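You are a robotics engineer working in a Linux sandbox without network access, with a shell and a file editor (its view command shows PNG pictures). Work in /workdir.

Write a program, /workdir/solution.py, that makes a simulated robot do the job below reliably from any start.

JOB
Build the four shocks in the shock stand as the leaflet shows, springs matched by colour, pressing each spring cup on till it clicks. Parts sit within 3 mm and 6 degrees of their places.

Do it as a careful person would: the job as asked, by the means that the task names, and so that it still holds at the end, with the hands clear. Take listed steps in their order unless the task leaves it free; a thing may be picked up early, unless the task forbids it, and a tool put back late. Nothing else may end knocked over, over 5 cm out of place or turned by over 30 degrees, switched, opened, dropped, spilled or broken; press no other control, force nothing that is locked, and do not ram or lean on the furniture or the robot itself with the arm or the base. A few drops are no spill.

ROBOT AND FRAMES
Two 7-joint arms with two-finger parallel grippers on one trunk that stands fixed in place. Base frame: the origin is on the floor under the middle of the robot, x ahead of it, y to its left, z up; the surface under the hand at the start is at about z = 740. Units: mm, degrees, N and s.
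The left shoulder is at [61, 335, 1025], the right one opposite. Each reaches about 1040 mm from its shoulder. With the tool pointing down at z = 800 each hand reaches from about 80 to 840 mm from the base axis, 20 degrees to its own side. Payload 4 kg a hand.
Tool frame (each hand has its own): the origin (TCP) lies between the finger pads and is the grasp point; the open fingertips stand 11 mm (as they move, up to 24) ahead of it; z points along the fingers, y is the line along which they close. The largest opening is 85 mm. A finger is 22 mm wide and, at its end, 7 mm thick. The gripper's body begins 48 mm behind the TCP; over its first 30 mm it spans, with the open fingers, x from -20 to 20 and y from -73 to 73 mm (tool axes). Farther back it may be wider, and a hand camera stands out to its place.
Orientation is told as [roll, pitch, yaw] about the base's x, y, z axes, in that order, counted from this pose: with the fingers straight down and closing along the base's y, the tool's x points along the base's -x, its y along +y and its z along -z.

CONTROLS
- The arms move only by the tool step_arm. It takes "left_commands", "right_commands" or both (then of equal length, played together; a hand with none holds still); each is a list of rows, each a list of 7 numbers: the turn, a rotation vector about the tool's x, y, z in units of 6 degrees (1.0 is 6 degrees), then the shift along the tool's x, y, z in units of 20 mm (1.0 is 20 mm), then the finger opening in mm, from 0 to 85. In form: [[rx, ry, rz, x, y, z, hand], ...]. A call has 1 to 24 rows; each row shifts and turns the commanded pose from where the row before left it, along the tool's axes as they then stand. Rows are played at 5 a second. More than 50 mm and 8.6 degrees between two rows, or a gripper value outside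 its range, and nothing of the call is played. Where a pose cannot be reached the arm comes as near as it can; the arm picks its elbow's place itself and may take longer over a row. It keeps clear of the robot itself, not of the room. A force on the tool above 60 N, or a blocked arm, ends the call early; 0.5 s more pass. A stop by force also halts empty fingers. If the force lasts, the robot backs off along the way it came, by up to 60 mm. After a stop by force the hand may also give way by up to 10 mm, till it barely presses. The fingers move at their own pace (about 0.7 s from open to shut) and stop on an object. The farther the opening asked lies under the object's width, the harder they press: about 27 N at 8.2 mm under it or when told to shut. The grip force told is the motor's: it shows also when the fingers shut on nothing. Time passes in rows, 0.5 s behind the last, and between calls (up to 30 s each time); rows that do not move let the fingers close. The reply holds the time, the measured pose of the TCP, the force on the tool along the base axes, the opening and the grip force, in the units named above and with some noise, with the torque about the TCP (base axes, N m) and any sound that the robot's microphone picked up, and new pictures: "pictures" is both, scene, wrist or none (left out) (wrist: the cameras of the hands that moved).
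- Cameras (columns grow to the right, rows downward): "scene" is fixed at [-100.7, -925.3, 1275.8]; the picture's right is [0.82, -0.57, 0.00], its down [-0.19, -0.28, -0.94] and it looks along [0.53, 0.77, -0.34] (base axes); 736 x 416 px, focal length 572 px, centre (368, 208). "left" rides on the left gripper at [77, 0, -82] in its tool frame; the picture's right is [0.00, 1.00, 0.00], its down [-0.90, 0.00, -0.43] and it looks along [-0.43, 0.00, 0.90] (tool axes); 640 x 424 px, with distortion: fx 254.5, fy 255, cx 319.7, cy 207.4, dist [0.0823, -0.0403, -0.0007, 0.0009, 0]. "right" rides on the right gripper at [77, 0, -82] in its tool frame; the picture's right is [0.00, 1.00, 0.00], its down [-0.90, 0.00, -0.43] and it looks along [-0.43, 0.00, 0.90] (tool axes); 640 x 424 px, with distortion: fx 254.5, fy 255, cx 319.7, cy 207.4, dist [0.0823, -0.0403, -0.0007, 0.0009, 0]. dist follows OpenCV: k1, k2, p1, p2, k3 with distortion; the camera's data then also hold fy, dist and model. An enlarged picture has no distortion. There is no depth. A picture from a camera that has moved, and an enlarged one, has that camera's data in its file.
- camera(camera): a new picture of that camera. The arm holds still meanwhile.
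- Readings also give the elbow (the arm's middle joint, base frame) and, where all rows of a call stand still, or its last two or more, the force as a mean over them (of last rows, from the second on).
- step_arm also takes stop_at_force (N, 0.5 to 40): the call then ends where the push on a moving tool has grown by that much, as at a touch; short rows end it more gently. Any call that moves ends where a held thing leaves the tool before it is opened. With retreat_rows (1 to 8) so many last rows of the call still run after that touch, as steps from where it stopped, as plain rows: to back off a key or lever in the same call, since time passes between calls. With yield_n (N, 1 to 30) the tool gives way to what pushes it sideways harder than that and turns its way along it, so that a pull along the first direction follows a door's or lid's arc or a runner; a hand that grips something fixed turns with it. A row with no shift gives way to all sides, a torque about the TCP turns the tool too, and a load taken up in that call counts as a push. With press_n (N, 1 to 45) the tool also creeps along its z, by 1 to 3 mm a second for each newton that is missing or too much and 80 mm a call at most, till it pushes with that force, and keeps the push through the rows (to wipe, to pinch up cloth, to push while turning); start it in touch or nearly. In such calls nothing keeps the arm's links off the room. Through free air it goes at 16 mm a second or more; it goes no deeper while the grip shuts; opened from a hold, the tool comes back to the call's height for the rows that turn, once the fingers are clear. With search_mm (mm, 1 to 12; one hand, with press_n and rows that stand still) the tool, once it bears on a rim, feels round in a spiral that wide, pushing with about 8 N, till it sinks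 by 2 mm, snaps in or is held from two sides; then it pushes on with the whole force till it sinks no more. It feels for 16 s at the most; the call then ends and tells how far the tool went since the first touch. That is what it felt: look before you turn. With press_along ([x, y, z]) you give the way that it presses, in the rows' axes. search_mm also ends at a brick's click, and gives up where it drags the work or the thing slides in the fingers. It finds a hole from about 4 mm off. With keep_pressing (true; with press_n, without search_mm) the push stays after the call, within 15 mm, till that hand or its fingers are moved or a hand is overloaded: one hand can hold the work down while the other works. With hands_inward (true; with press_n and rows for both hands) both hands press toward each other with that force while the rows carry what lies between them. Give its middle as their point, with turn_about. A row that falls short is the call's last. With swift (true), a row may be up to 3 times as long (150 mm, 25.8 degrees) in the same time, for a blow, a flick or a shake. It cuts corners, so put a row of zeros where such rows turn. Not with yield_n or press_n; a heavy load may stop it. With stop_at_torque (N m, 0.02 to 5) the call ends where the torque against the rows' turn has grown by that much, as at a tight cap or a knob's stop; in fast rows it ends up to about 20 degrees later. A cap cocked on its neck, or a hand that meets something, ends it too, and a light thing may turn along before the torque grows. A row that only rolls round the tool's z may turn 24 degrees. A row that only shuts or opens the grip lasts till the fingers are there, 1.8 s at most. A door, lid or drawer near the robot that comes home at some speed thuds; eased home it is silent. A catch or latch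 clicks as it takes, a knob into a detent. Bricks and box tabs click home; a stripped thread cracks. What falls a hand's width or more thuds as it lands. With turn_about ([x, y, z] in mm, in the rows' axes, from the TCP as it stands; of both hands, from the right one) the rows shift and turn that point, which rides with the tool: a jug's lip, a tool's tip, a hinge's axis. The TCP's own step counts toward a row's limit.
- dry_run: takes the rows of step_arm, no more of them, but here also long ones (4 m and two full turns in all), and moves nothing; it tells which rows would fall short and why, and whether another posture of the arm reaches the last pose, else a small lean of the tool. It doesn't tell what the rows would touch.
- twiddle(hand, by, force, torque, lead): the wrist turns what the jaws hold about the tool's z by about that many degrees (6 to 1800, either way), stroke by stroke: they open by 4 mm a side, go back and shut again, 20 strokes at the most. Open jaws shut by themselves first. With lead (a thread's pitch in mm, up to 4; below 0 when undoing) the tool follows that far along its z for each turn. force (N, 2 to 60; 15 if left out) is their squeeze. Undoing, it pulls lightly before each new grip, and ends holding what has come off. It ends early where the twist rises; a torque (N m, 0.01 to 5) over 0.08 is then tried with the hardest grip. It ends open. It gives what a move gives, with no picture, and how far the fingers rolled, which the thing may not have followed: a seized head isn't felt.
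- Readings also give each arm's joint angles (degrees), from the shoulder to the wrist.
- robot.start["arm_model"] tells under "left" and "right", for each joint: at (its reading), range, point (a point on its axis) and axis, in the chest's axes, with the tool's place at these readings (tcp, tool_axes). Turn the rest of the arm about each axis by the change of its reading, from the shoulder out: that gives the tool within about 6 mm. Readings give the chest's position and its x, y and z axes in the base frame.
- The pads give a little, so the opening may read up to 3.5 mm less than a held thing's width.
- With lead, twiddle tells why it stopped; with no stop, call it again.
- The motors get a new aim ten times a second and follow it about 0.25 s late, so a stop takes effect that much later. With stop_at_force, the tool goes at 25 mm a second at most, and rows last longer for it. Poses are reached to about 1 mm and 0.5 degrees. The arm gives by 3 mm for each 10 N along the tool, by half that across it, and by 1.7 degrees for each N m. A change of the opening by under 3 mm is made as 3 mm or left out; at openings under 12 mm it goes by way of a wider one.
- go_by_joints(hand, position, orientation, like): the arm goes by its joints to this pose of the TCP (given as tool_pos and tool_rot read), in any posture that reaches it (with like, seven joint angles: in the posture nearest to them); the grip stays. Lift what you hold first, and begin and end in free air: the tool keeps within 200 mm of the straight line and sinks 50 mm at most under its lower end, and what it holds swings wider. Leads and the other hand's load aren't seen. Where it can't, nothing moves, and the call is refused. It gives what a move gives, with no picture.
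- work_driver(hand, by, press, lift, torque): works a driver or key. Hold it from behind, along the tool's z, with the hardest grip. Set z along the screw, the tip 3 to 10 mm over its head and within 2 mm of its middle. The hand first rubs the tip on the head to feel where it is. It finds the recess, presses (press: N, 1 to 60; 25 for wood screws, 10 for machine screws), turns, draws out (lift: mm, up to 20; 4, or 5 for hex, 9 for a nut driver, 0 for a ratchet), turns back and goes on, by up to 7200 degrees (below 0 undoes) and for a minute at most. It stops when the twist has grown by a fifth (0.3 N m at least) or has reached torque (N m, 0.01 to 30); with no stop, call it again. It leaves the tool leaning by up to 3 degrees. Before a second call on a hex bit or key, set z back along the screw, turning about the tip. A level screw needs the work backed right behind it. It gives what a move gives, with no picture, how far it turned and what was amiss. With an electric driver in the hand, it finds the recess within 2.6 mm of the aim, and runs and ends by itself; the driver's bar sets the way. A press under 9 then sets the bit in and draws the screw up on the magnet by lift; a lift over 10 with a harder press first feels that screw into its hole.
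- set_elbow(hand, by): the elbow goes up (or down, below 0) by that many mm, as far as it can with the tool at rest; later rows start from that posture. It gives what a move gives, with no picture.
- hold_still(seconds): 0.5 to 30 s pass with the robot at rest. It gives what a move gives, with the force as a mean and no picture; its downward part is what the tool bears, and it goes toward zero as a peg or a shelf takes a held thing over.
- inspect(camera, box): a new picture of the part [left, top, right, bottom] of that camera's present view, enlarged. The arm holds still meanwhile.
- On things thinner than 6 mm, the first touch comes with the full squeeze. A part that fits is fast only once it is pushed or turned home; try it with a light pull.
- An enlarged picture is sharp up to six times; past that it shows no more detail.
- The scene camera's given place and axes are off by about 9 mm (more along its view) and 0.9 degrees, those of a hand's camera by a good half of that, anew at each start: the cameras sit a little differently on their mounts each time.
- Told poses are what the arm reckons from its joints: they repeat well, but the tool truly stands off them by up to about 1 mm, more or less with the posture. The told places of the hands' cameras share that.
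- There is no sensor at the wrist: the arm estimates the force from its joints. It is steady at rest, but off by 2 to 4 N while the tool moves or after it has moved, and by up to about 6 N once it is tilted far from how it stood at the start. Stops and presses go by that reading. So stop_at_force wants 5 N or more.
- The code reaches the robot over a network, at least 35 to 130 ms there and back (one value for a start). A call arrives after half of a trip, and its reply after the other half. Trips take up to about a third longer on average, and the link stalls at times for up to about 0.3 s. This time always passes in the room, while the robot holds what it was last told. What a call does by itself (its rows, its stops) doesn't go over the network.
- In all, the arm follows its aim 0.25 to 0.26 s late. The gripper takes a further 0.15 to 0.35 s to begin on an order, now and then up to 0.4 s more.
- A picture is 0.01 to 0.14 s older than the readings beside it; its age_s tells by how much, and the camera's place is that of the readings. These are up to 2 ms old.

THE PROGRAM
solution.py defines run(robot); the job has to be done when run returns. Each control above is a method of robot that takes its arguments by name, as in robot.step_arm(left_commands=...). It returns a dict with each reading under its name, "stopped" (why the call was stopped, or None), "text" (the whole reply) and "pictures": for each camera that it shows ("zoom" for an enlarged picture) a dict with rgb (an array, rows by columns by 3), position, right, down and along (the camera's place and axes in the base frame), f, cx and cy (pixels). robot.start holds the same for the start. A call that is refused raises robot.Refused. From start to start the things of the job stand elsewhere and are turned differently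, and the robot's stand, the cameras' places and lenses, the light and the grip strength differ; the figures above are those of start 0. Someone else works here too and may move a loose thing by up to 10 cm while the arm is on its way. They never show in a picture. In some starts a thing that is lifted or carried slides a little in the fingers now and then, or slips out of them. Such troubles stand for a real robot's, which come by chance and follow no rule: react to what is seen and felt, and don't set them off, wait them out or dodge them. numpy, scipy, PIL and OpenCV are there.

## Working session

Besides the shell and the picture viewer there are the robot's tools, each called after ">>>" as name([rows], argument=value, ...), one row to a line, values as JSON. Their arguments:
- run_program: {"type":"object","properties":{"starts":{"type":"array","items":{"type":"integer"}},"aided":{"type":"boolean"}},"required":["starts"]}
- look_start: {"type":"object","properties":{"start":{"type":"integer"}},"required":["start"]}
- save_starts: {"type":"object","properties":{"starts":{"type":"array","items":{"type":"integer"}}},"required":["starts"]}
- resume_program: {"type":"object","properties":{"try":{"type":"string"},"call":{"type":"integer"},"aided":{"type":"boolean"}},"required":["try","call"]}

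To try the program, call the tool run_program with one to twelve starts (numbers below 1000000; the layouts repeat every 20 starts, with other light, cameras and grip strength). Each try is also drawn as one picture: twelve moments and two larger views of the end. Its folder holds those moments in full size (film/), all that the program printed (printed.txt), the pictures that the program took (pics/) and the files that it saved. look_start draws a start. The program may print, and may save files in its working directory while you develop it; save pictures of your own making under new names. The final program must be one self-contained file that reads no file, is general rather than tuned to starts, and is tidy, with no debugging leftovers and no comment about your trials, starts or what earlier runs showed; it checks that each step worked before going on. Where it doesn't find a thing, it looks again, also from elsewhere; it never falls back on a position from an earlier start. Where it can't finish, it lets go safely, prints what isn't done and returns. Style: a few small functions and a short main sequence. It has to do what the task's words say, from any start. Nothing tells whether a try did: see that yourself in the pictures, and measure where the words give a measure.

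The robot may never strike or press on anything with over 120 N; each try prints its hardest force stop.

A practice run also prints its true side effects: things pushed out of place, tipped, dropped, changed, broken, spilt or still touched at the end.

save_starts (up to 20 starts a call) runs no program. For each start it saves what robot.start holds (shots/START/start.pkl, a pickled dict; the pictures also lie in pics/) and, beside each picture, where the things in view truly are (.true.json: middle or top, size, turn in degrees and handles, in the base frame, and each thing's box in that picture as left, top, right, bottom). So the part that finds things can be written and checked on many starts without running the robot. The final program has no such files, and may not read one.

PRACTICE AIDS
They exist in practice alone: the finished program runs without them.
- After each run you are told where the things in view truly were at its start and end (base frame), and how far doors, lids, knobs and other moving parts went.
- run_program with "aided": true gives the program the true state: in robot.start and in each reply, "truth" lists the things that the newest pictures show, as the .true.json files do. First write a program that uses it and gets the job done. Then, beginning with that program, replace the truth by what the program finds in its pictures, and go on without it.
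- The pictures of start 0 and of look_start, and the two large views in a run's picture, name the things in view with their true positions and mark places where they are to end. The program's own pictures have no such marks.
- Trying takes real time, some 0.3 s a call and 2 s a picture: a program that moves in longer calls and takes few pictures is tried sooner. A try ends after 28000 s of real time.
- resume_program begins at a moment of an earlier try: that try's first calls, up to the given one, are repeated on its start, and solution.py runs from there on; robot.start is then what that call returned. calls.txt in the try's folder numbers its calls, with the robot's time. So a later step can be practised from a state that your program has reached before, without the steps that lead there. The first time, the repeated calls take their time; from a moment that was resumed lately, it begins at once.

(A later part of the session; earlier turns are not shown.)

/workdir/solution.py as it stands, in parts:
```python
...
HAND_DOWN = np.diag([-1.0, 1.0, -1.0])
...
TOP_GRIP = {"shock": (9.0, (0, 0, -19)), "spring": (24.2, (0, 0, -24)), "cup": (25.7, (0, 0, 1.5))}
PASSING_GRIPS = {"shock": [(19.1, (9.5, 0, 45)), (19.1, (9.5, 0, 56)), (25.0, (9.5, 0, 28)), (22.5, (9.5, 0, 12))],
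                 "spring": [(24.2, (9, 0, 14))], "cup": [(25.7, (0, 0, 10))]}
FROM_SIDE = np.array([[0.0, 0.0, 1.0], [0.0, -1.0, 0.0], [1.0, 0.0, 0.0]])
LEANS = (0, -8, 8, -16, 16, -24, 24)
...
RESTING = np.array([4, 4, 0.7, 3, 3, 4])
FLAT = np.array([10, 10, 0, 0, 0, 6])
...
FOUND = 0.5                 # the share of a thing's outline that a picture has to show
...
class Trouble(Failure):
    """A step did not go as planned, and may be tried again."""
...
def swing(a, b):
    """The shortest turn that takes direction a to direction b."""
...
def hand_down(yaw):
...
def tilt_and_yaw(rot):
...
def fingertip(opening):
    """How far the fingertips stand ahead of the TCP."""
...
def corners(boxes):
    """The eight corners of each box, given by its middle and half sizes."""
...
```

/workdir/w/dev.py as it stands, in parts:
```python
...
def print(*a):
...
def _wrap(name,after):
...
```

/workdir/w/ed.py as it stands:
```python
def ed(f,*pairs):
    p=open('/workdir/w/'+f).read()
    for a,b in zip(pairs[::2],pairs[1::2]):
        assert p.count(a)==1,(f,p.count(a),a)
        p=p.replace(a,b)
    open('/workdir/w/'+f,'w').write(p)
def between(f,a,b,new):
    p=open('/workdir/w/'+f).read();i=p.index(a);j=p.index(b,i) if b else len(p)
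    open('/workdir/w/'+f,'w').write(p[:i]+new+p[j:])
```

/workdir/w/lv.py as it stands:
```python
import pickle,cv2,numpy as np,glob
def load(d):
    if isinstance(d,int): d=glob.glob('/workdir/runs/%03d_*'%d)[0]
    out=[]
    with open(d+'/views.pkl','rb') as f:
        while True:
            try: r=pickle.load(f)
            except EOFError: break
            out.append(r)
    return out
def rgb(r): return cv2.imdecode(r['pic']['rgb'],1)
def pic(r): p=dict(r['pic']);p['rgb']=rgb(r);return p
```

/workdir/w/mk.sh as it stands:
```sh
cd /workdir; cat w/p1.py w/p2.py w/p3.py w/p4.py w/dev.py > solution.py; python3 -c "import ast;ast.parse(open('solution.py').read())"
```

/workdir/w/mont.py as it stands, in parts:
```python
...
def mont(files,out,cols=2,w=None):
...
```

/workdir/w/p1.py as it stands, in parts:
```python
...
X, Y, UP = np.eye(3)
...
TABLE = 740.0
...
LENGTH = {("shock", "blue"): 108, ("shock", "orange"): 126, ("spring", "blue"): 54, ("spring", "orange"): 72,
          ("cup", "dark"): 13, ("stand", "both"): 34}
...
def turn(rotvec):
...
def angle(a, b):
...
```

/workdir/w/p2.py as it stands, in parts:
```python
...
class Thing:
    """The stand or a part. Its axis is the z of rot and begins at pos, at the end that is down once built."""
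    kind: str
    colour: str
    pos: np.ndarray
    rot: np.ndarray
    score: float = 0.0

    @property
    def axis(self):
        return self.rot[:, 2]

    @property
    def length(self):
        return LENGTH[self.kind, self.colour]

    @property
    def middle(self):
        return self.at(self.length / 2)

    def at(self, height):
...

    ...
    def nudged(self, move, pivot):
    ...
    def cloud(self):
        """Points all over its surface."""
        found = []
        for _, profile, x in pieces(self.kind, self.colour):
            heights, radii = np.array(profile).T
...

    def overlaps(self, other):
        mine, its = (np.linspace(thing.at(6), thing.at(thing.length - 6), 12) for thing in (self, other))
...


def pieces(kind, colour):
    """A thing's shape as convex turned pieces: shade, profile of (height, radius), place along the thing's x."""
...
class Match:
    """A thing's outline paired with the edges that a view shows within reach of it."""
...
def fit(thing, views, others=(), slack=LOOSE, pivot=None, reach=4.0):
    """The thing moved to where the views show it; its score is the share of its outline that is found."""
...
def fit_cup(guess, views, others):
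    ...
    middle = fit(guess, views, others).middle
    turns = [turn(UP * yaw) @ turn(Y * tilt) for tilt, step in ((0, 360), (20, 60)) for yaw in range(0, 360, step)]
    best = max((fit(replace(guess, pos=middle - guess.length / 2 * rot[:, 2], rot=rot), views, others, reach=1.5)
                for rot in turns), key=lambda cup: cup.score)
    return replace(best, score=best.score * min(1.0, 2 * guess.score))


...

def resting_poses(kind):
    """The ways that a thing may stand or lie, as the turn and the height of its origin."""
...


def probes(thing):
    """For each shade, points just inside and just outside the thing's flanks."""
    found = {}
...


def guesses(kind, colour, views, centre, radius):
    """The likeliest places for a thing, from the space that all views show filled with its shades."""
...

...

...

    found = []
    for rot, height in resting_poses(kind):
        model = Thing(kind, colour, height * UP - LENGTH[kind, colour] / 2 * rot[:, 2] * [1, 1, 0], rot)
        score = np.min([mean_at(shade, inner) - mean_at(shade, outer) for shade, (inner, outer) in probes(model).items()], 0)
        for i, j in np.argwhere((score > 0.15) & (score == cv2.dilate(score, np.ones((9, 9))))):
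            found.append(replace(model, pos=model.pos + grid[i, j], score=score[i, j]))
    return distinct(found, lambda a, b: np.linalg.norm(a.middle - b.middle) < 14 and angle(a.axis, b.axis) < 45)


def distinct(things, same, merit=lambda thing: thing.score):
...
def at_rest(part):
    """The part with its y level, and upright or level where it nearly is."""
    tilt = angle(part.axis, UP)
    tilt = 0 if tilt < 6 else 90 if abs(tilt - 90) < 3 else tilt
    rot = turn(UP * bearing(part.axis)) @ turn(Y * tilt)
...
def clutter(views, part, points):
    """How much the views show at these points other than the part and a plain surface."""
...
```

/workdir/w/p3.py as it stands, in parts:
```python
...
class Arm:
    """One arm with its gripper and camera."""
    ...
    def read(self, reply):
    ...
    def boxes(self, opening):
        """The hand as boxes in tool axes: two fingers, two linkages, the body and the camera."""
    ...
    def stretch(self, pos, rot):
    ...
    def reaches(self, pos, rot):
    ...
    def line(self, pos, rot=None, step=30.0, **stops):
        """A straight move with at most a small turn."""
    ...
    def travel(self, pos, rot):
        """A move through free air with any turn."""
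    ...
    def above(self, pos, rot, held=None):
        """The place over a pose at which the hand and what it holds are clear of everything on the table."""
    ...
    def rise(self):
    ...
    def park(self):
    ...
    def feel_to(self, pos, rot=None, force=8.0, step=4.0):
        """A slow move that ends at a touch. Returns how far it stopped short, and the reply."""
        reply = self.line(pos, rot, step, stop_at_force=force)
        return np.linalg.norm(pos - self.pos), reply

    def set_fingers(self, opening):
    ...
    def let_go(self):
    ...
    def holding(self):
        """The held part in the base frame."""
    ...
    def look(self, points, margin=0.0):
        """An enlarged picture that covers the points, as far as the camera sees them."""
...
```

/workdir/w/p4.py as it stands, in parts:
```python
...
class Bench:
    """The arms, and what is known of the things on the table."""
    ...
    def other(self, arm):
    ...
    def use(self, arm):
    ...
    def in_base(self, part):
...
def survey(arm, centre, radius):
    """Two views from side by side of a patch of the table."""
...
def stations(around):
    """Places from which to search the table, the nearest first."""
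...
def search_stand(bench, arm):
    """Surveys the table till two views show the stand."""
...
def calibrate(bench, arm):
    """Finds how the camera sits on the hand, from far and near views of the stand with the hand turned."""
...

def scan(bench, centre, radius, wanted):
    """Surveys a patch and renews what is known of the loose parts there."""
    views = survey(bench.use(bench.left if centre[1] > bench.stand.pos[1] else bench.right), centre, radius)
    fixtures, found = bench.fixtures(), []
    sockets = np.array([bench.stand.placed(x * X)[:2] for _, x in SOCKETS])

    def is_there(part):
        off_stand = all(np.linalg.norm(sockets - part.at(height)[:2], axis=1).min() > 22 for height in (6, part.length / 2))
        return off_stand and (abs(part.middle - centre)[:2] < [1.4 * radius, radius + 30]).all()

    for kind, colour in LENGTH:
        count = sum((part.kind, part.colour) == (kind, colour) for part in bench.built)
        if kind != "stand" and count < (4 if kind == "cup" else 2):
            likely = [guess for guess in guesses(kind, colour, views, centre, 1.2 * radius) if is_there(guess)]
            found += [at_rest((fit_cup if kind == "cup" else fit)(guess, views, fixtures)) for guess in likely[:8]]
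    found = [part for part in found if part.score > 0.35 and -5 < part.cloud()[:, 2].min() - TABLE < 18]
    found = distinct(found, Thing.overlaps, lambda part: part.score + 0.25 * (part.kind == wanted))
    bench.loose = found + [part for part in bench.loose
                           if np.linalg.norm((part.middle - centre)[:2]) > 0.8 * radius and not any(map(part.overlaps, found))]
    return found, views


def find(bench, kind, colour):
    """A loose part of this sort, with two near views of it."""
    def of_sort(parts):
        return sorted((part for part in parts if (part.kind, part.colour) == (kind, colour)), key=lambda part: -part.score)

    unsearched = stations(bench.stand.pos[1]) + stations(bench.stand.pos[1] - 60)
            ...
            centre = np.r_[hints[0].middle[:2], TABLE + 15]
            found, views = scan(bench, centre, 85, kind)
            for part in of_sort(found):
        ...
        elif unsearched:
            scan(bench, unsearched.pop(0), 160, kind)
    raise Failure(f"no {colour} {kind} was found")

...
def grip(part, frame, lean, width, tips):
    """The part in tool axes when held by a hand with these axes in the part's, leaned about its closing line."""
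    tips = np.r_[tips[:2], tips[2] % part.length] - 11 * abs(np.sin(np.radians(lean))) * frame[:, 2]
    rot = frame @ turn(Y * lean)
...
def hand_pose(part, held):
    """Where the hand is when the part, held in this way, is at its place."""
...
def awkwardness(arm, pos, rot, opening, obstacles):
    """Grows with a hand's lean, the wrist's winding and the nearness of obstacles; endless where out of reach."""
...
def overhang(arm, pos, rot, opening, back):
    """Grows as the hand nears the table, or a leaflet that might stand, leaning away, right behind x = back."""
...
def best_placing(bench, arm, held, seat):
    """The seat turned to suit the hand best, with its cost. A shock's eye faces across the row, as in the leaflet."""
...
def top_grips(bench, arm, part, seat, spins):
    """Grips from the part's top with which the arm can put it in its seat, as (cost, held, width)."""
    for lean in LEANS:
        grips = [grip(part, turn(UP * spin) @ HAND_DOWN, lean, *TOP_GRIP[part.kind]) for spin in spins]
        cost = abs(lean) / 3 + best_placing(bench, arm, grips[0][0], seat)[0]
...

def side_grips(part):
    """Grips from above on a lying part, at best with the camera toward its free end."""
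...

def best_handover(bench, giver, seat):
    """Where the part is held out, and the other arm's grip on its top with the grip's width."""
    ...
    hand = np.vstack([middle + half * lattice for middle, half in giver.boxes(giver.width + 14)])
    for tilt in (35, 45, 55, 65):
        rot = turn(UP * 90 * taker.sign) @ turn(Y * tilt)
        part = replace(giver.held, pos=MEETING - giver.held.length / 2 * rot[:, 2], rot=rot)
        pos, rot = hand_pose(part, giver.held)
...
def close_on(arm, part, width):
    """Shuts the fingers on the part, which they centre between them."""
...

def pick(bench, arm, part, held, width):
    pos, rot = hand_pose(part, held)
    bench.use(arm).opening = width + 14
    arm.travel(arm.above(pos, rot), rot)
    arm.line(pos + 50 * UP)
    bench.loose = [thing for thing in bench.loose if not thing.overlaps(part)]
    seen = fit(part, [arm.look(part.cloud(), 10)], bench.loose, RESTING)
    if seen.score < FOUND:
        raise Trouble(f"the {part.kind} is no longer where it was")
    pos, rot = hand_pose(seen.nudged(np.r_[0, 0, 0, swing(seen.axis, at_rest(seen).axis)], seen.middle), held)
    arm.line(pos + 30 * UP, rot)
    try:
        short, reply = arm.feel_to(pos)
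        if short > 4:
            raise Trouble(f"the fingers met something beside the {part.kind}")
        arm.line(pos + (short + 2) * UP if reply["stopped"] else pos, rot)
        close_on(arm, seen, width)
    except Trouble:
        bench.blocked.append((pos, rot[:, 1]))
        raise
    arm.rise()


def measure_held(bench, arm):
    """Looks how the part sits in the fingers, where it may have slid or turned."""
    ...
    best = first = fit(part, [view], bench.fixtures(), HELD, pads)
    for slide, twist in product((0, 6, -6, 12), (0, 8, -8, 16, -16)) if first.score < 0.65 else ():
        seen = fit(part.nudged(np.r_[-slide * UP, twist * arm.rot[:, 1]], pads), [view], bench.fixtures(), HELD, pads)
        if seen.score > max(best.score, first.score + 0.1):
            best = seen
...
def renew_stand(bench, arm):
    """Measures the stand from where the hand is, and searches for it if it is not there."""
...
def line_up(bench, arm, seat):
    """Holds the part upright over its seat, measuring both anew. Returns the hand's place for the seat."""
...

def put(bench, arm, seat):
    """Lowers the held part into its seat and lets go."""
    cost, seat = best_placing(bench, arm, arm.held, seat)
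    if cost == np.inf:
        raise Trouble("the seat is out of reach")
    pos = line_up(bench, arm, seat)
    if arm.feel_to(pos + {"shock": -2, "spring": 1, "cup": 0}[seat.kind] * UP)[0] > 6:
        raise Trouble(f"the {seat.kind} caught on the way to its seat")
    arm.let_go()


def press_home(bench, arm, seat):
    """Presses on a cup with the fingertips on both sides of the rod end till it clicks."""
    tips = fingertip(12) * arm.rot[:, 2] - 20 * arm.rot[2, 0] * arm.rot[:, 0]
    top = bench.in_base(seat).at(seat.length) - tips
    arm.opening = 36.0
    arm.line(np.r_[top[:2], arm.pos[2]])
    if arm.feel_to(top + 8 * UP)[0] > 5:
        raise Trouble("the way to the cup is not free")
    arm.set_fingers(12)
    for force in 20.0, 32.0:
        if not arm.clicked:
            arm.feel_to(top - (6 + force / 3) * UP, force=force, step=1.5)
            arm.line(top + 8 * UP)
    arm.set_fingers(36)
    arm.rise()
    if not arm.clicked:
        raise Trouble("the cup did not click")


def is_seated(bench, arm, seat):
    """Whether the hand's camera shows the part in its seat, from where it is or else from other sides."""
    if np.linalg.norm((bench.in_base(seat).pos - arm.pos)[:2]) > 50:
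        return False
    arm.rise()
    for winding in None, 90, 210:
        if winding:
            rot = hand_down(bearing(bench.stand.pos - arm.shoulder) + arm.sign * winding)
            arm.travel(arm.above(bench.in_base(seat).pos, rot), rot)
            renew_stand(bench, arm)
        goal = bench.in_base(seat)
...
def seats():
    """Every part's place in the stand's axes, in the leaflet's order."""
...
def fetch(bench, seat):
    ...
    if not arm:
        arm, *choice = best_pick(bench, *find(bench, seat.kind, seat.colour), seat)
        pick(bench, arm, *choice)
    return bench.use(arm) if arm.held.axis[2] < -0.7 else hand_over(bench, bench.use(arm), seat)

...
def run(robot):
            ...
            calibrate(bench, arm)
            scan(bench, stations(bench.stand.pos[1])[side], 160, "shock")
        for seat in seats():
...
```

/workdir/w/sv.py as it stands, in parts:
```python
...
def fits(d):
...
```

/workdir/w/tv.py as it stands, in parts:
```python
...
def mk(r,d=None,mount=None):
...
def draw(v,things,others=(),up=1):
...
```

View /workdir/w/a.png

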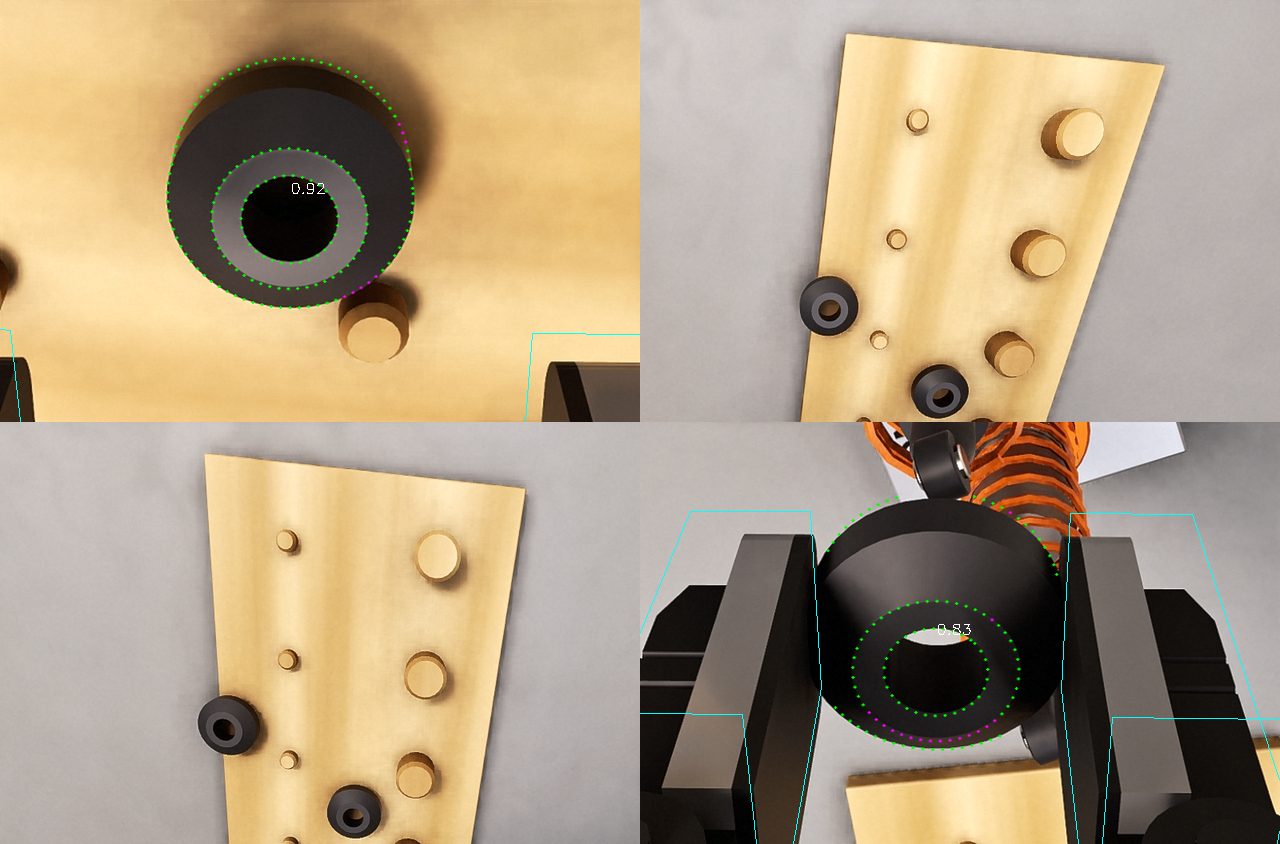

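```bash
cd /workdir/w; python3 - <<'E'
from ed import *
between('p2.py','def resting_poses(','def probes(','''def turns(tilt, step):
    """Turns that tilt an axis this much to all sides, about step degrees apart."""
    count = int(360 / step * np.sin(np.radians(tilt))) + 1
    return [turn(UP * 360 * k / count) @ turn(Y * tilt) for k in range(count)]


def poses(kind, colour, askew):
    """The ways that a thing may stand or lie, or hang askew on the stand."""
    if kind == "stand":
        return [Thing(kind, colour, TABLE * UP, turn(UP * yaw)) for yaw in range(0, 360, 5)]
    step, tilts, heights = {"shock": (6, [90], [0, 12]), "spring": (10, [0, 90], [3]), "cup": (30, [0, 90], [3])}[kind]
    if askew:
        step, tilts, heights = {"shock": (9, range(0, 121, 9), range(0, 37, 12)),
                                "spring": (15, range(0, 91, 15), range(0, 101, 10)),
                                "cup": (30, [0, 90], range(2, 131, 8))}[kind]
    found, half = [], LENGTH[kind, colour] / 2
    for tilt, height in product(tilts, heights):
        middle = TABLE + height + half * abs(np.cos(np.radians(tilt))) + 12 * np.sin(np.radians(tilt))
        found += [Thing(kind, colour, middle * UP - half * rot[:, 2], rot) for rot in turns(tilt, step)]
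    return found


''')
ed('p2.py','def guesses(kind, colour, views, centre, radius):','def guesses(kind, colour, views, centre, radius, askew=False):',
'''    for rot, height in resting_poses(kind):
        model = Thing(kind, colour, height * UP - LENGTH[kind, colour] / 2 * rot[:, 2] * [1, 1, 0], rot)
''','''    for model in poses(kind, colour, askew):
''','''    return distinct(found, lambda a, b: np.linalg.norm(a.middle - b.middle) < 14 and angle(a.axis, b.axis) < 45)''',
'''    found = sorted(found, key=lambda guess: -guess.score)[:600]
    return distinct(found, lambda a, b: np.linalg.norm(a.middle - b.middle) < 14 and abs(a.axis @ b.axis) > 0.9 > -(a.axis @ b.axis) * (kind == "shock"))''',
'''    turns = [turn(UP * yaw) @ turn(Y * tilt) for tilt, step in ((0, 360), (20, 60)) for yaw in range(0, 360, step)]
''','','''for rot in turns), key''','''for rot in turns(0, 20) + turns(20, 21)), key''')
E
cat > t9.py <<'E'
from tv import *
exec(open('p4.py').read())
from sv import fits
NAMES={'short shock':('shock','blue'),'long shock':('shock','orange'),'short coil':('spring','blue'),'long coil':('spring','orange'),'spring cup':('cup','dark')}
d=glob.glob('/workdir/runs/'+sys.argv[1]+'*')[0];L=load(d);F=fits(d);i=int(sys.argv[2]);kind,colour=sys.argv[3:5]
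f=[f for f in F if f[0]=='is_seated' and f[1][-1]<i][-1];oth=[Thing(**o) for o in f[3]]
V=[mk(L[i]),mk(L[i+1])];c,rad=V[0].aim;t=time.process_time()
G=guesses(kind,colour,V,c,rad/1.4*1.2,True);print(len(G),time.process_time()-t)
T=[t for t in L[i]['truth'] if any(n in t['name'] and k==(kind,colour) for n,k in NAMES.items())];print([(t['centre'],t['tilt']) for t in T])
R=[(k,g,(fit_cup if kind=='cup' else fit)(g,V,oth)) for k,g in enumerate(G[:40])];print(time.process_time()-t)
R.sort(key=lambda r:-r[2].score)
for k,g,r in R[:6]: print(k,'g %.2f s %.2f'%(g.score,r.score),g.middle,int(angle(g.axis,UP)),r.middle,int(angle(r.axis,UP)),sum(Match(r,v,oth,1.5).seen for v in V))
mont([draw(v,[R[0][2]],oth) for v in V],'a.png',2,640)
E
python3 t9.py 011_start112 52 shock orange; python3 t9.py 011_start112 54 shock orange
```

```text
96 3.8346132649999998
[([423.0, 132.0, 815.0], 0), ([410.0, 145.0, 813.0], 38)]
13.815398010000001
29 g 0.29 s 0.89 [418. 139. 805.] 45 [411.  146.5 811.5] 38 162
0 g 0.70 s 0.87 [408. 145. 817.] 45 [410.3 146.2 812.3] 39 162
6 g 0.42 s 0.82 [412. 151. 793.] 45 [411.5 146.8 810.6] 37 168
1 g 0.58 s 0.72 [420. 131. 815.] 0 [421.7 131.5 814.6] 2 70
2 g 0.58 s 0.48 [428.  139.  803.6] 17 [422.2 150.  805.7] 19 186
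9 g 0.37 s 0.42 [432.  125.  801.6] 26 [435.6 124.3 797.5] 22 107
146 5.93515101
[([423.0, 132.0, 815.0], 0), ([410.0, 145.0, 813.0], 38)]
14.616521696
0 g 0.70 s 0.70 [408.  145.5 817. ] 45 [412.6 145.5 812.6] 37 140
14 g 0.37 s 0.61 [414.  133.5 798. ] 36 [410.4 144.3 800.2] 35 134
15 g 0.36 s 0.47 [436.  141.5 815.6] 17 [428.  143.5 808.1] 16 141
11 g 0.40 s 0.34 [620.   69.5 791.3] 62 [619.9  68.4 784.8] 67 315
16 g 0.36 s 0.33 [612.   73.5 803.3] 62 [612.5  72.7 797.6] 60 307
19 g 0.35 s 0.32 [480.  -30.5 773.7] 81 [482.5 -32.5 771.8] 79 350
```

```bash
cd /workdir/w; python3 - <<'E'
from ed import *
ed('p2.py','''    return distinct(found, lambda a, b: np.linalg.norm(a.middle - b.middle) < 14 and abs(a.axis @ b.axis) > 0.9 > -(a.axis @ b.axis) * (kind == "shock"))''',
'''    return distinct(found, lambda a, b: a.coincides(b) or kind == "cup" and a.overlaps(b))''',
'''    def overlaps(self, other):''','''    def coincides(self, other):
        return np.linalg.norm(self.middle - other.middle) < 14 and angle(self.axis, other.axis) < 35

    def overlaps(self, other):''',
'''turns(0, 20) + turns(20, 21)), key''','''turns(0, 20) + turns(20, 21) + turns(90, 30) + turns(180, 20)), key''',
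'''    tilt = 0 if tilt < 6 else 90 if abs(tilt - 90) < 3 else tilt''','''    tilt = 0 if tilt < 6 else 180 if tilt > 174 else 90 if abs(tilt - 90) < 3 else tilt''')
between('p4.py','def scan(','def find(','''def scan(bench, centre, radius, wanted):
    """Surveys a patch and renews what is known of the loose parts there. At the stand, the wanted one may hang askew."""
    at_stand = np.linalg.norm((centre - bench.stand.pos)[:2]) < 130
    radius = max(radius, 130 * at_stand)
    views = survey(bench.use(bench.left if centre[1] > bench.stand.pos[1] else bench.right), centre, radius)
    fixtures, found = bench.fixtures(), []
    if at_stand and fit(bench.stand, views, fixtures[1:], FLAT, reach=2).score < 0.3:
        search_stand(bench, bench.busy)
        raise Trouble("the stand has moved")
    for sort in {seat.sort for seat in list(seats())[len(bench.built):]}:
        askew = at_stand and sort == wanted
        likely = [guess for guess in guesses(*sort, views, centre, 1.2 * radius, askew)
                  if (abs(guess.middle - centre)[:2] < [1.4 * radius, radius + 30]).all()]
        for guess in likely[:16 if askew else 8]:
            part = at_rest((fit_cup if guess.kind == "cup" else fit)(guess, views, fixtures))
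            on_stand = min(np.linalg.norm((bench.in_base(seat).pos - part.middle)[:2]) for seat in seats()) < 22
            lies = not on_stand and -5 < part.cloud()[:, 2].min() - TABLE < 18
            is_built = any(part.sort == thing.sort and part.coincides(thing) for thing in fixtures)
            if part.score > 0.35 and (lies or askew and not is_built):
                found.append(part)
    found = distinct(found, Thing.overlaps, lambda part: part.score + 0.25 * (part.sort == wanted))
    bench.loose = found + [part for part in bench.loose
                           if np.linalg.norm((part.middle - centre)[:2]) > 0.8 * radius and not any(map(part.overlaps, found))]
    return found, views


''')
ed('p2.py','''    @property
    def length(self):
        return LENGTH[self.kind, self.colour]
''','''    @property
    def sort(self):
        return self.kind, self.colour

    @property
    def length(self):
        return LENGTH[self.sort]
''','''        for _, profile, x in pieces(self.kind, self.colour):''','''        for _, profile, x in pieces(*self.sort):''')
ed('p4.py','''def find(bench, kind, colour):''','''def find(bench, sort):''',
'''if (part.kind, part.colour) == (kind, colour)), key''','''if part.sort == sort), key''',
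'''scan(bench, centre, 85, kind)''','''scan(bench, centre, 85, sort)''','''160, kind)''','''160, sort)''',
'''f"no {colour} {kind} was found"''','''f"no {sort[1]} {sort[0]} was found"''',
'''find(bench, seat.kind, seat.colour)''','''find(bench, seat.sort)''','''[side], 160, "shock")''','''[side], 160, None)''',
'''    tips = np.r_[tips[:2], tips[2] % part.length] - 11 * abs(np.sin(np.radians(lean))) * frame[:, 2]''',
'''    corner = 11 * abs(np.sin(np.radians(lean))) if lean in LEANS else 0
    tips = np.r_[tips[:2], tips[2] % part.length] - corner * frame[:, 2]''',
'''    for lean in LEANS:
        grips =''','''    for lean in LEANS + (-45, 45) * (part.kind == "cup" and 60 < angle(part.axis, UP) < 120):
        grips =''')
between('p4.py','def side_grips(','def best_handover(','''def passing_grips(part):
    """Grips that leave a part's top free: on a cup from below, else from the side, at best with the camera to the top."""
    frames = [(0, FROM_SIDE), (15, FROM_SIDE @ turn(UP * 180))]
    if part.kind == "cup":
        frames = [(0, turn(UP * spin)) for spin in range(0, 360, 10)]
    for (rank, hold), (cost, frame), lean in product(enumerate(PASSING_GRIPS[part.kind]), frames, LEANS):
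        yield cost + 4 * rank + abs(lean) / 6, *grip(part, frame, lean, *hold)


def best_pick(bench, part, views, seat):
    """The arm, the part (a spring may count from either end), the grip and its width."""
    near = [thing for thing in bench.loose + bench.fixtures()[1:] if np.linalg.norm(thing.middle - part.middle) < 200]
    obstacles = np.vstack([thing.cloud() for thing in near + [bench.stand] if thing is not part])
    on_board = part.cloud()[:, 2].min() > TABLE + 3
    back = max(bench.stand.pos[0], *(thing.cloud()[:, 0].max() + 60 * on_board for thing in near + [part]))
    ends = [part] + [at_rest(part.nudged(np.r_[0, 0, 0, 180 * part.rot[:, 1]], part.middle))] * (part.kind == "spring")
    options = []
    for arm, end in product((bench.left, bench.right), ends):
        top_is_up = angle(end.axis, UP) < (120 if end.kind == "cup" else 50)
        for cost, held, width in top_grips(bench, arm, end, seat, range(0, 360, 10)) if top_is_up else passing_grips(end):
            pos, rot = hand_pose(end, held)
            if angle(rot[:, 2], -UP) < 55 and arm.reaches(pos, rot) and arm.reaches(pos + 50 * UP, rot):
                cost += awkwardness(arm, pos, rot, width + 14, obstacles) + overhang(arm, pos, rot, width + 14, back)
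                cost += 40 * abs(rot[2, 1]) + arm.stretch(pos, rot) / 100
                cost += 20 * sum(np.linalg.norm(place - pos) < 14 and abs(line @ rot[:, 1]) > 0.8 for place, line in bench.blocked)
                options.append((cost, arm, end, held, width))
    if not options:
        raise Trouble(f"a {part.kind} is out of reach")

    def with_clutter(option):
        cost, _, end, held, width = option
        pos, rot = hand_pose(end, held)
        prints = np.array(list(product(range(-12, 13, 3), np.outer((-1, 1), width / 2 + np.arange(4, 19, 3)).flat, (12, 19))))
        return cost + 15 * clutter(views, end, prints @ rot.T + pos) * (end.kind == "cup")

    return min(sorted(options, key=lambda option: option[0])[:40], key=with_clutter)[1:]


''')
ed('p4.py','''    for tilt in (35, 45, 55, 65):
        rot = turn(UP * 90 * taker.sign) @ turn(Y * tilt)
''','''    for tilt, spin in product([90], range(0, 360, 30)) if seat.kind == "cup" else product((35, 45, 55, 65), [0]):
        rot = turn(UP * 90 * taker.sign) @ turn(Y * tilt) @ turn(UP * spin)
''','''arm.held.axis[2] < -0.7''','''arm.held.axis[2] < -0.55''',
''' if first.score < 0.65 else ():''',''':''','''first.score + 0.1)''','''first.score + 0.08)''','''product((0, 6, -6, 12), ''','''product((0, 5, -5, 10, 15), ''')
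between('p4.py','def pick(','def measure_held(','''def pick(bench, arm, part, held, width):
    """Takes a part from above, after a last look at it from close by."""
    pos, rot = hand_pose(part, held)
    bench.use(arm).opening = width + 14
    arm.travel(arm.above(pos, rot), rot)
    bench.loose = [thing for thing in bench.loose if not thing.overlaps(part)]
    bench.blocked.append((pos, rot[:, 1]))
    if arm.feel_to(pos + 50 * UP, step=5)[0] > 6:
        raise Trouble(f"the hand met something over the {part.kind}")
    seen = fit(part, [arm.look(part.cloud(), 10)], bench.loose + bench.fixtures(), RESTING)
    if seen.score < FOUND:
        raise Trouble(f"the {part.kind} is no longer where it was")
    pos, rot = hand_pose(seen.nudged(np.r_[0, 0, 0, swing(seen.axis, at_rest(seen).axis)], seen.middle), held)
    arm.feel_to(pos + 35 * UP, rot)
    short, reply = arm.feel_to(pos)
    if short > 4:
        raise Trouble(f"the fingers met something beside the {part.kind}")
    arm.line(pos + (short + 2) * UP if reply["stopped"] else pos, rot)
    close_on(arm, seen, width)
    bench.blocked.pop()
    arm.rise()


''')
between('p4.py','def put(','def is_seated(','''def put(bench, arm, seat):
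    """Lowers the held part into its seat, feeling round where it catches, and lets go."""
    cost, seat = best_placing(bench, arm, arm.held, seat)
    if cost == np.inf:
        raise Trouble("the seat is out of reach")
    pos = line_up(bench, arm, seat)
    if seat.kind == "shock":
        if arm.feel_to(pos + 36 * UP, step=5)[0] > 8:
            raise Trouble("the way to the socket is not free")
        renew_stand(bench, arm)
        pos = hand_pose(bench.in_base(seat), arm.held)[0]
    for aim in [pos] + [pos + 2 * turn(UP * way) @ X for way in (0, 180, 60, 240, 120, 300)]:
        if np.linalg.norm((aim - arm.pos)[:2]) > 10:
            raise Trouble("the stand has moved")
        arm.line(np.r_[aim[:2], arm.pos[2] + 5 * (aim is not pos)])
        if arm.feel_to(aim - 2 * UP * (seat.kind == "shock"), step=3)[0] < 6:
            return arm.let_go()
    raise Trouble(f"the {seat.kind} caught on the way to its seat")


def press_home(bench, arm, seat):
    """Presses on a cup with the fingertips on both sides of the rod end till it clicks."""
    top, rot = bench.in_base(seat).at(seat.length), hand_down(tilt_and_yaw(arm.rot)[1])
    rot = rot if arm.reaches(top + 80 * UP, rot) else arm.rot
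    pos = top - fingertip(12) * rot[:, 2] + 20 * rot[2, 0] * rot[:, 0]
    arm.opening = 36.0
    arm.travel(arm.above(pos, rot), rot)
    if arm.feel_to(pos + 8 * UP, rot)[0] > 5:
        raise Trouble("the way to the cup is not free")
    arm.set_fingers(12)
    for force in 20.0, 32.0:
        if not arm.clicked:
            arm.feel_to(pos - (6 + force / 3) * UP, force=force, step=1.5)
            arm.line(pos + 8 * UP)
    arm.set_fingers(36)
    arm.rise()
    if not arm.clicked:
        raise Trouble("the cup did not click")


''')
ed('p3.py','''        return np.linalg.norm(pos - self.pos), reply
''','''        return np.linalg.norm(pos - self.pos), reply
''')
E
cat >> dev.py <<'E'
_wrap('passing_grips',lambda *a:None)
E
sed -i '$d' dev.py
cat > drop.py <<'E'


# ---- practice only: parts are dropped on purpose
_RNG=[None];_DROPS=[0];_LAST=[None]
_play=Arm.play
def _pl(s,poses,**stops):
    if _RNG[0] is None: _RNG[0]=np.random.default_rng(int(s.pos[0]*1000+s.pos[1]*10))
    poses=list(poses);moving=np.linalg.norm(poses[-1][0]-s.pos)>25
    if not(s.held and moving and s.width>4): return _play(s,poses,**stops)
    if _LAST[0] is None or _LAST[0][0]!=_N2[0]:
        go=_RNG[0].random()<_RATE[s.held.kind] and _DROPS[0]<9
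        _LAST[0]=[_N2[0],_RNG[0].uniform(0,14 if s.held.kind!='cup' else 11) if go else 1e9]
    left=_LAST[0][1]
    if left>len(poses)*.2:
        _LAST[0][1]-=len(poses)*.2;return _play(s,poses,**stops)
    k=max(1,int(left/.2));_LAST[0][1]=1e9;_DROPS[0]+=1;_b.print('%.0f'%_T[0],'dropping',s.held.kind);print('DROP',s.held.kind,poses[k-1][0])
    held,s.held=s.held,None
    if k>3: _play(s,poses[:k-3],**stops)
    s.opening=s.width+9;_play(s,poses[max(k-3,0):k]+[poses[k-1]]);s.opening=0.;_play(s,[(s.pos,s.rot)]*2);s.held=held
    return _play(s,[(s.pos,s.rot)])
Arm.play=_pl
_N2=[0];_RATE={'shock':.3,'spring':.45,'cup':.5}
_wrap('close_on',lambda *a:_N2.__setitem__(0,_N2[0]+1))
_run=run
def run(robot):
    if abs(robot.start['left_tool_pos'][0]-446.9)>.3 or abs(robot.start['left_tool_pos'][1]-107.4)>.3: return _run(robot)
    _DROPS[0]=99;b=Bench(robot);arm=b.right;arm.park();calibrate(b,arm);S=list(seats());b.built=[];scan(b,stations(b.stand.pos[1])[2],160,None)
    cups=[p for p in b.loose if p.kind=='cup'];spots=[]
    for k,(cup,tilt) in enumerate(zip(cups,(66,90,100,108))):
        try:
            found,views=scan(b,np.r_[cup.middle[:2],755],85,('cup','dark'));cup=min(found,key=lambda p:np.linalg.norm(p.middle-cup.middle))
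            cup=replace(cup,rot=np.eye(3));held,w=grip(cup,turn(UP*-90)@HAND_DOWN,24,*TOP_GRIP['cup']);pick(b,arm,cup,held,w)
            rot=turn(X*tilt)@hand_down(-90);spot=np.array([350+45*(k%2),40-70.*k,1000]);arm.travel(spot,rot);print('cup tilt',angle(arm.holding().axis,UP))
            low=(np.vstack(corners(arm.boxes(30)))@rot[2]).min();arm.feel_to(np.r_[spot[:2],TABLE+max(45-low if tilt>70 else 12-low,30)+(60 if k>1 else 0)]);arm.let_go();arm.rise();arm.park();spots.append(spot)
        except Trouble as t: print('Trying',t)
    for c in [np.array([380,y,755.]) for y in (60,-60,-180)]:
        found,views=scan(b,c,85,('cup','dark'))
    for t in [t for t in _TR[0] if 'cup' in t['name']]: print(t)
    for c in [np.array([400,y,755.]) for y in (60,-180)]:
        survey(arm,c,160)
        for t in [t for t in _TR[0] if 'cup' in t['name'] and t['tilt']>40]:
            p=np.array(t['centre'],float);print(t['centre'],t['tilt']);survey(arm,np.r_[p[:2],755],85);rot=hand_down(-120);arm.opening=40.;arm.travel(arm.above(p,rot),rot);arm.line(p+68*UP);arm.look(p[None],23);arm.rise()
    arm.park()
E
python3 plan.py 4 15 2>&1 | cut -c1-150 | head; bash mk.sh; cat drop.py >> ../solution.py; python3 -c "import ast;ast.parse(open('../solution.py').read())"
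```

```text
Traceback (most recent call last):
  File "/workdir/w/plan.py", line 27, in <module>
    p=P[0];arm,end,held,w=best_pick(B,p,[],seat);pos,rot=hand_pose(end,held);B.loose.remove(p)
                          ~~~~~~~~~^^^^^^^^^^^^^
  File "sol", line 811, in best_pick
  File "sol", line 785, in top_grips
TypeError: can't multiply sequence by non-int of type 'numpy.bool'
```

```bash
cd /workdir/w; ls; wc -l p1.py p2.py p3.py p4.py dev.py drop.py; cat mk.sh; cat p1.py
```

```text
a.png
b.png
ba0.py
collect.py
dev.py
drop.py
ed.py
exp_lib.py
feas.py
fix3.pkl
helix.py
last.sh
lg.py
lv.py
m_left0.png
m_left1.png
m_right0.png
m_right1.png
m_scene0.png
m_scene1.png
mk.sh
mont.py
mounts.pkl
ortho.py
p1.bak
p1.py
p2.bak
p2.py
p3.bak
p3.py
p4.bak
p4.py
plan.py
plan.txt
sv.py
t1.py
t2.py
t3.py
t4.py
t5.py
t6.py
t7.py
t8.py
t9.py
tv.py
unroll.py
vis0.py
  101 p1.py
  348 p2.py
  157 p3.py
  466 p4.py
   60 dev.py
   43 drop.py
 1175 total
cd /workdir; cat w/p1.py w/p2.py w/p3.py w/p4.py w/dev.py > solution.py; python3 -c "import ast;ast.parse(open('solution.py').read())"
"""Builds four shocks in the shock stand: shocks into their sockets, springs on, cups pressed home.

The hand cameras are calibrated on the stand, and every part is found by fitting its model to pictures.
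A part is put in from above; one that lies is picked up by one hand and taken by its top by the other.
Lengths are in mm, angles in degrees.
"""
from dataclasses import dataclass, replace
from functools import lru_cache
from itertools import product

import cv2
import numpy as np
from scipy.ndimage import gaussian_filter1d
from scipy.spatial.transform import Rotation

X, Y, UP = np.eye(3)
HAND_DOWN = np.diag([-1.0, 1.0, -1.0])
TABLE = 740.0
SAFE = TABLE + 152.0        # whatever travels stays above this height, clear of the built shocks
HOVER = SAFE + 10.0         # the height of a part's lower end when it is lined up with its seat
MEETING = np.array([430.0, 0.0, 965.0])
WRIST = 309.5               # from the TCP back to the wrist's centre
REACH = 716.0               # from the shoulder to the wrist's centre, a little short of full stretch
QUARTER = np.array([[0.0, -1.0], [1.0, 0.0]])
CELL = 2.0                  # the grid on which things are searched for

SOCKETS = (("blue", -66), ("blue", -22), ("orange", 22), ("orange", 66))
LENGTH = {("shock", "blue"): 108, ("shock", "orange"): 126, ("spring", "blue"): 54, ("spring", "orange"): 72,
          ("cup", "dark"): 13, ("stand", "both"): 34}

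# Width between the pads and where the fingertips come to, in the part's axes; heights under 0 count from its top.
TOP_GRIP = {"shock": (9.0, (0, 0, -19)), "spring": (24.2, (0, 0, -24)), "cup": (25.7, (0, 0, 1.5))}
PASSING_GRIPS = {"shock": [(19.1, (9.5, 0, 45)), (19.1, (9.5, 0, 56)), (25.0, (9.5, 0, 28)), (22.5, (9.5, 0, 12))],
                 "spring": [(24.2, (9, 0, 14))], "cup": [(25.7, (0, 0, 10))]}
FROM_SIDE = np.array([[0.0, 0.0, 1.0], [0.0, -1.0, 0.0], [1.0, 0.0, 0.0]])
LEANS = (0, -8, 8, -16, 16, -24, 24)

# How far a fit may shift a thing along x, y and z and turn it about them.
LOOSE = np.array([5, 5, 3, 8, 8, 8])
RESTING = np.array([4, 4, 0.7, 3, 3, 4])
FLAT = np.array([10, 10, 0, 0, 0, 6])
HELD = np.array([2, 2, 2, 4, 4, 4])
SEATED = np.array([0.4, 0.4, 1, 2, 2, 0])
UNCALIBRATED = np.array([10, 10, 10, 1, 1, 6])
MOUNT = np.array([4, 4, 6, 0.6, 0.6, 0.6])
FOUND = 0.5                 # the share of a thing's outline that a picture has to show


class Failure(Exception):
    """The job cannot be finished."""


class Trouble(Failure):
    """A step did not go as planned, and may be tried again."""


# ---------------------------------------------------------------- geometry

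def unit(v):
    return v / np.maximum(np.linalg.norm(v, axis=-1, keepdims=True), 1e-9)


def turn(rotvec):
    return Rotation.from_rotvec(rotvec, degrees=True).as_matrix()


def turn_of(matrix):
    return Rotation.from_matrix(matrix).as_rotvec(degrees=True)


def angle(a, b):
    return np.degrees(np.arccos(np.clip(unit(a) @ unit(b), -1, 1)))


def swing(a, b):
    """The shortest turn that takes direction a to direction b."""
    return unit(np.cross(a, b)) * angle(a, b)


def bearing(v):
    return np.degrees(np.arctan2(v[1], v[0]))


def hand_down(yaw):
    return turn(UP * yaw) @ HAND_DOWN


def tilt_and_yaw(rot):
    tilt = swing(-UP, rot[:, 2])
    return tilt, bearing(-turn(-tilt) @ rot[:, 0])


def fingertip(opening):
    """How far the fingertips stand ahead of the TCP."""
    return np.sqrt(57.5 ** 2 - (opening / 2 - 5.5) ** 2) - 33.0


def corners(boxes):
    """The eight corners of each box, given by its middle and half sizes."""
    return boxes[:, None, 0] + boxes[:, None, 1] * np.array(list(product((-1, 1), repeat=3)))
```

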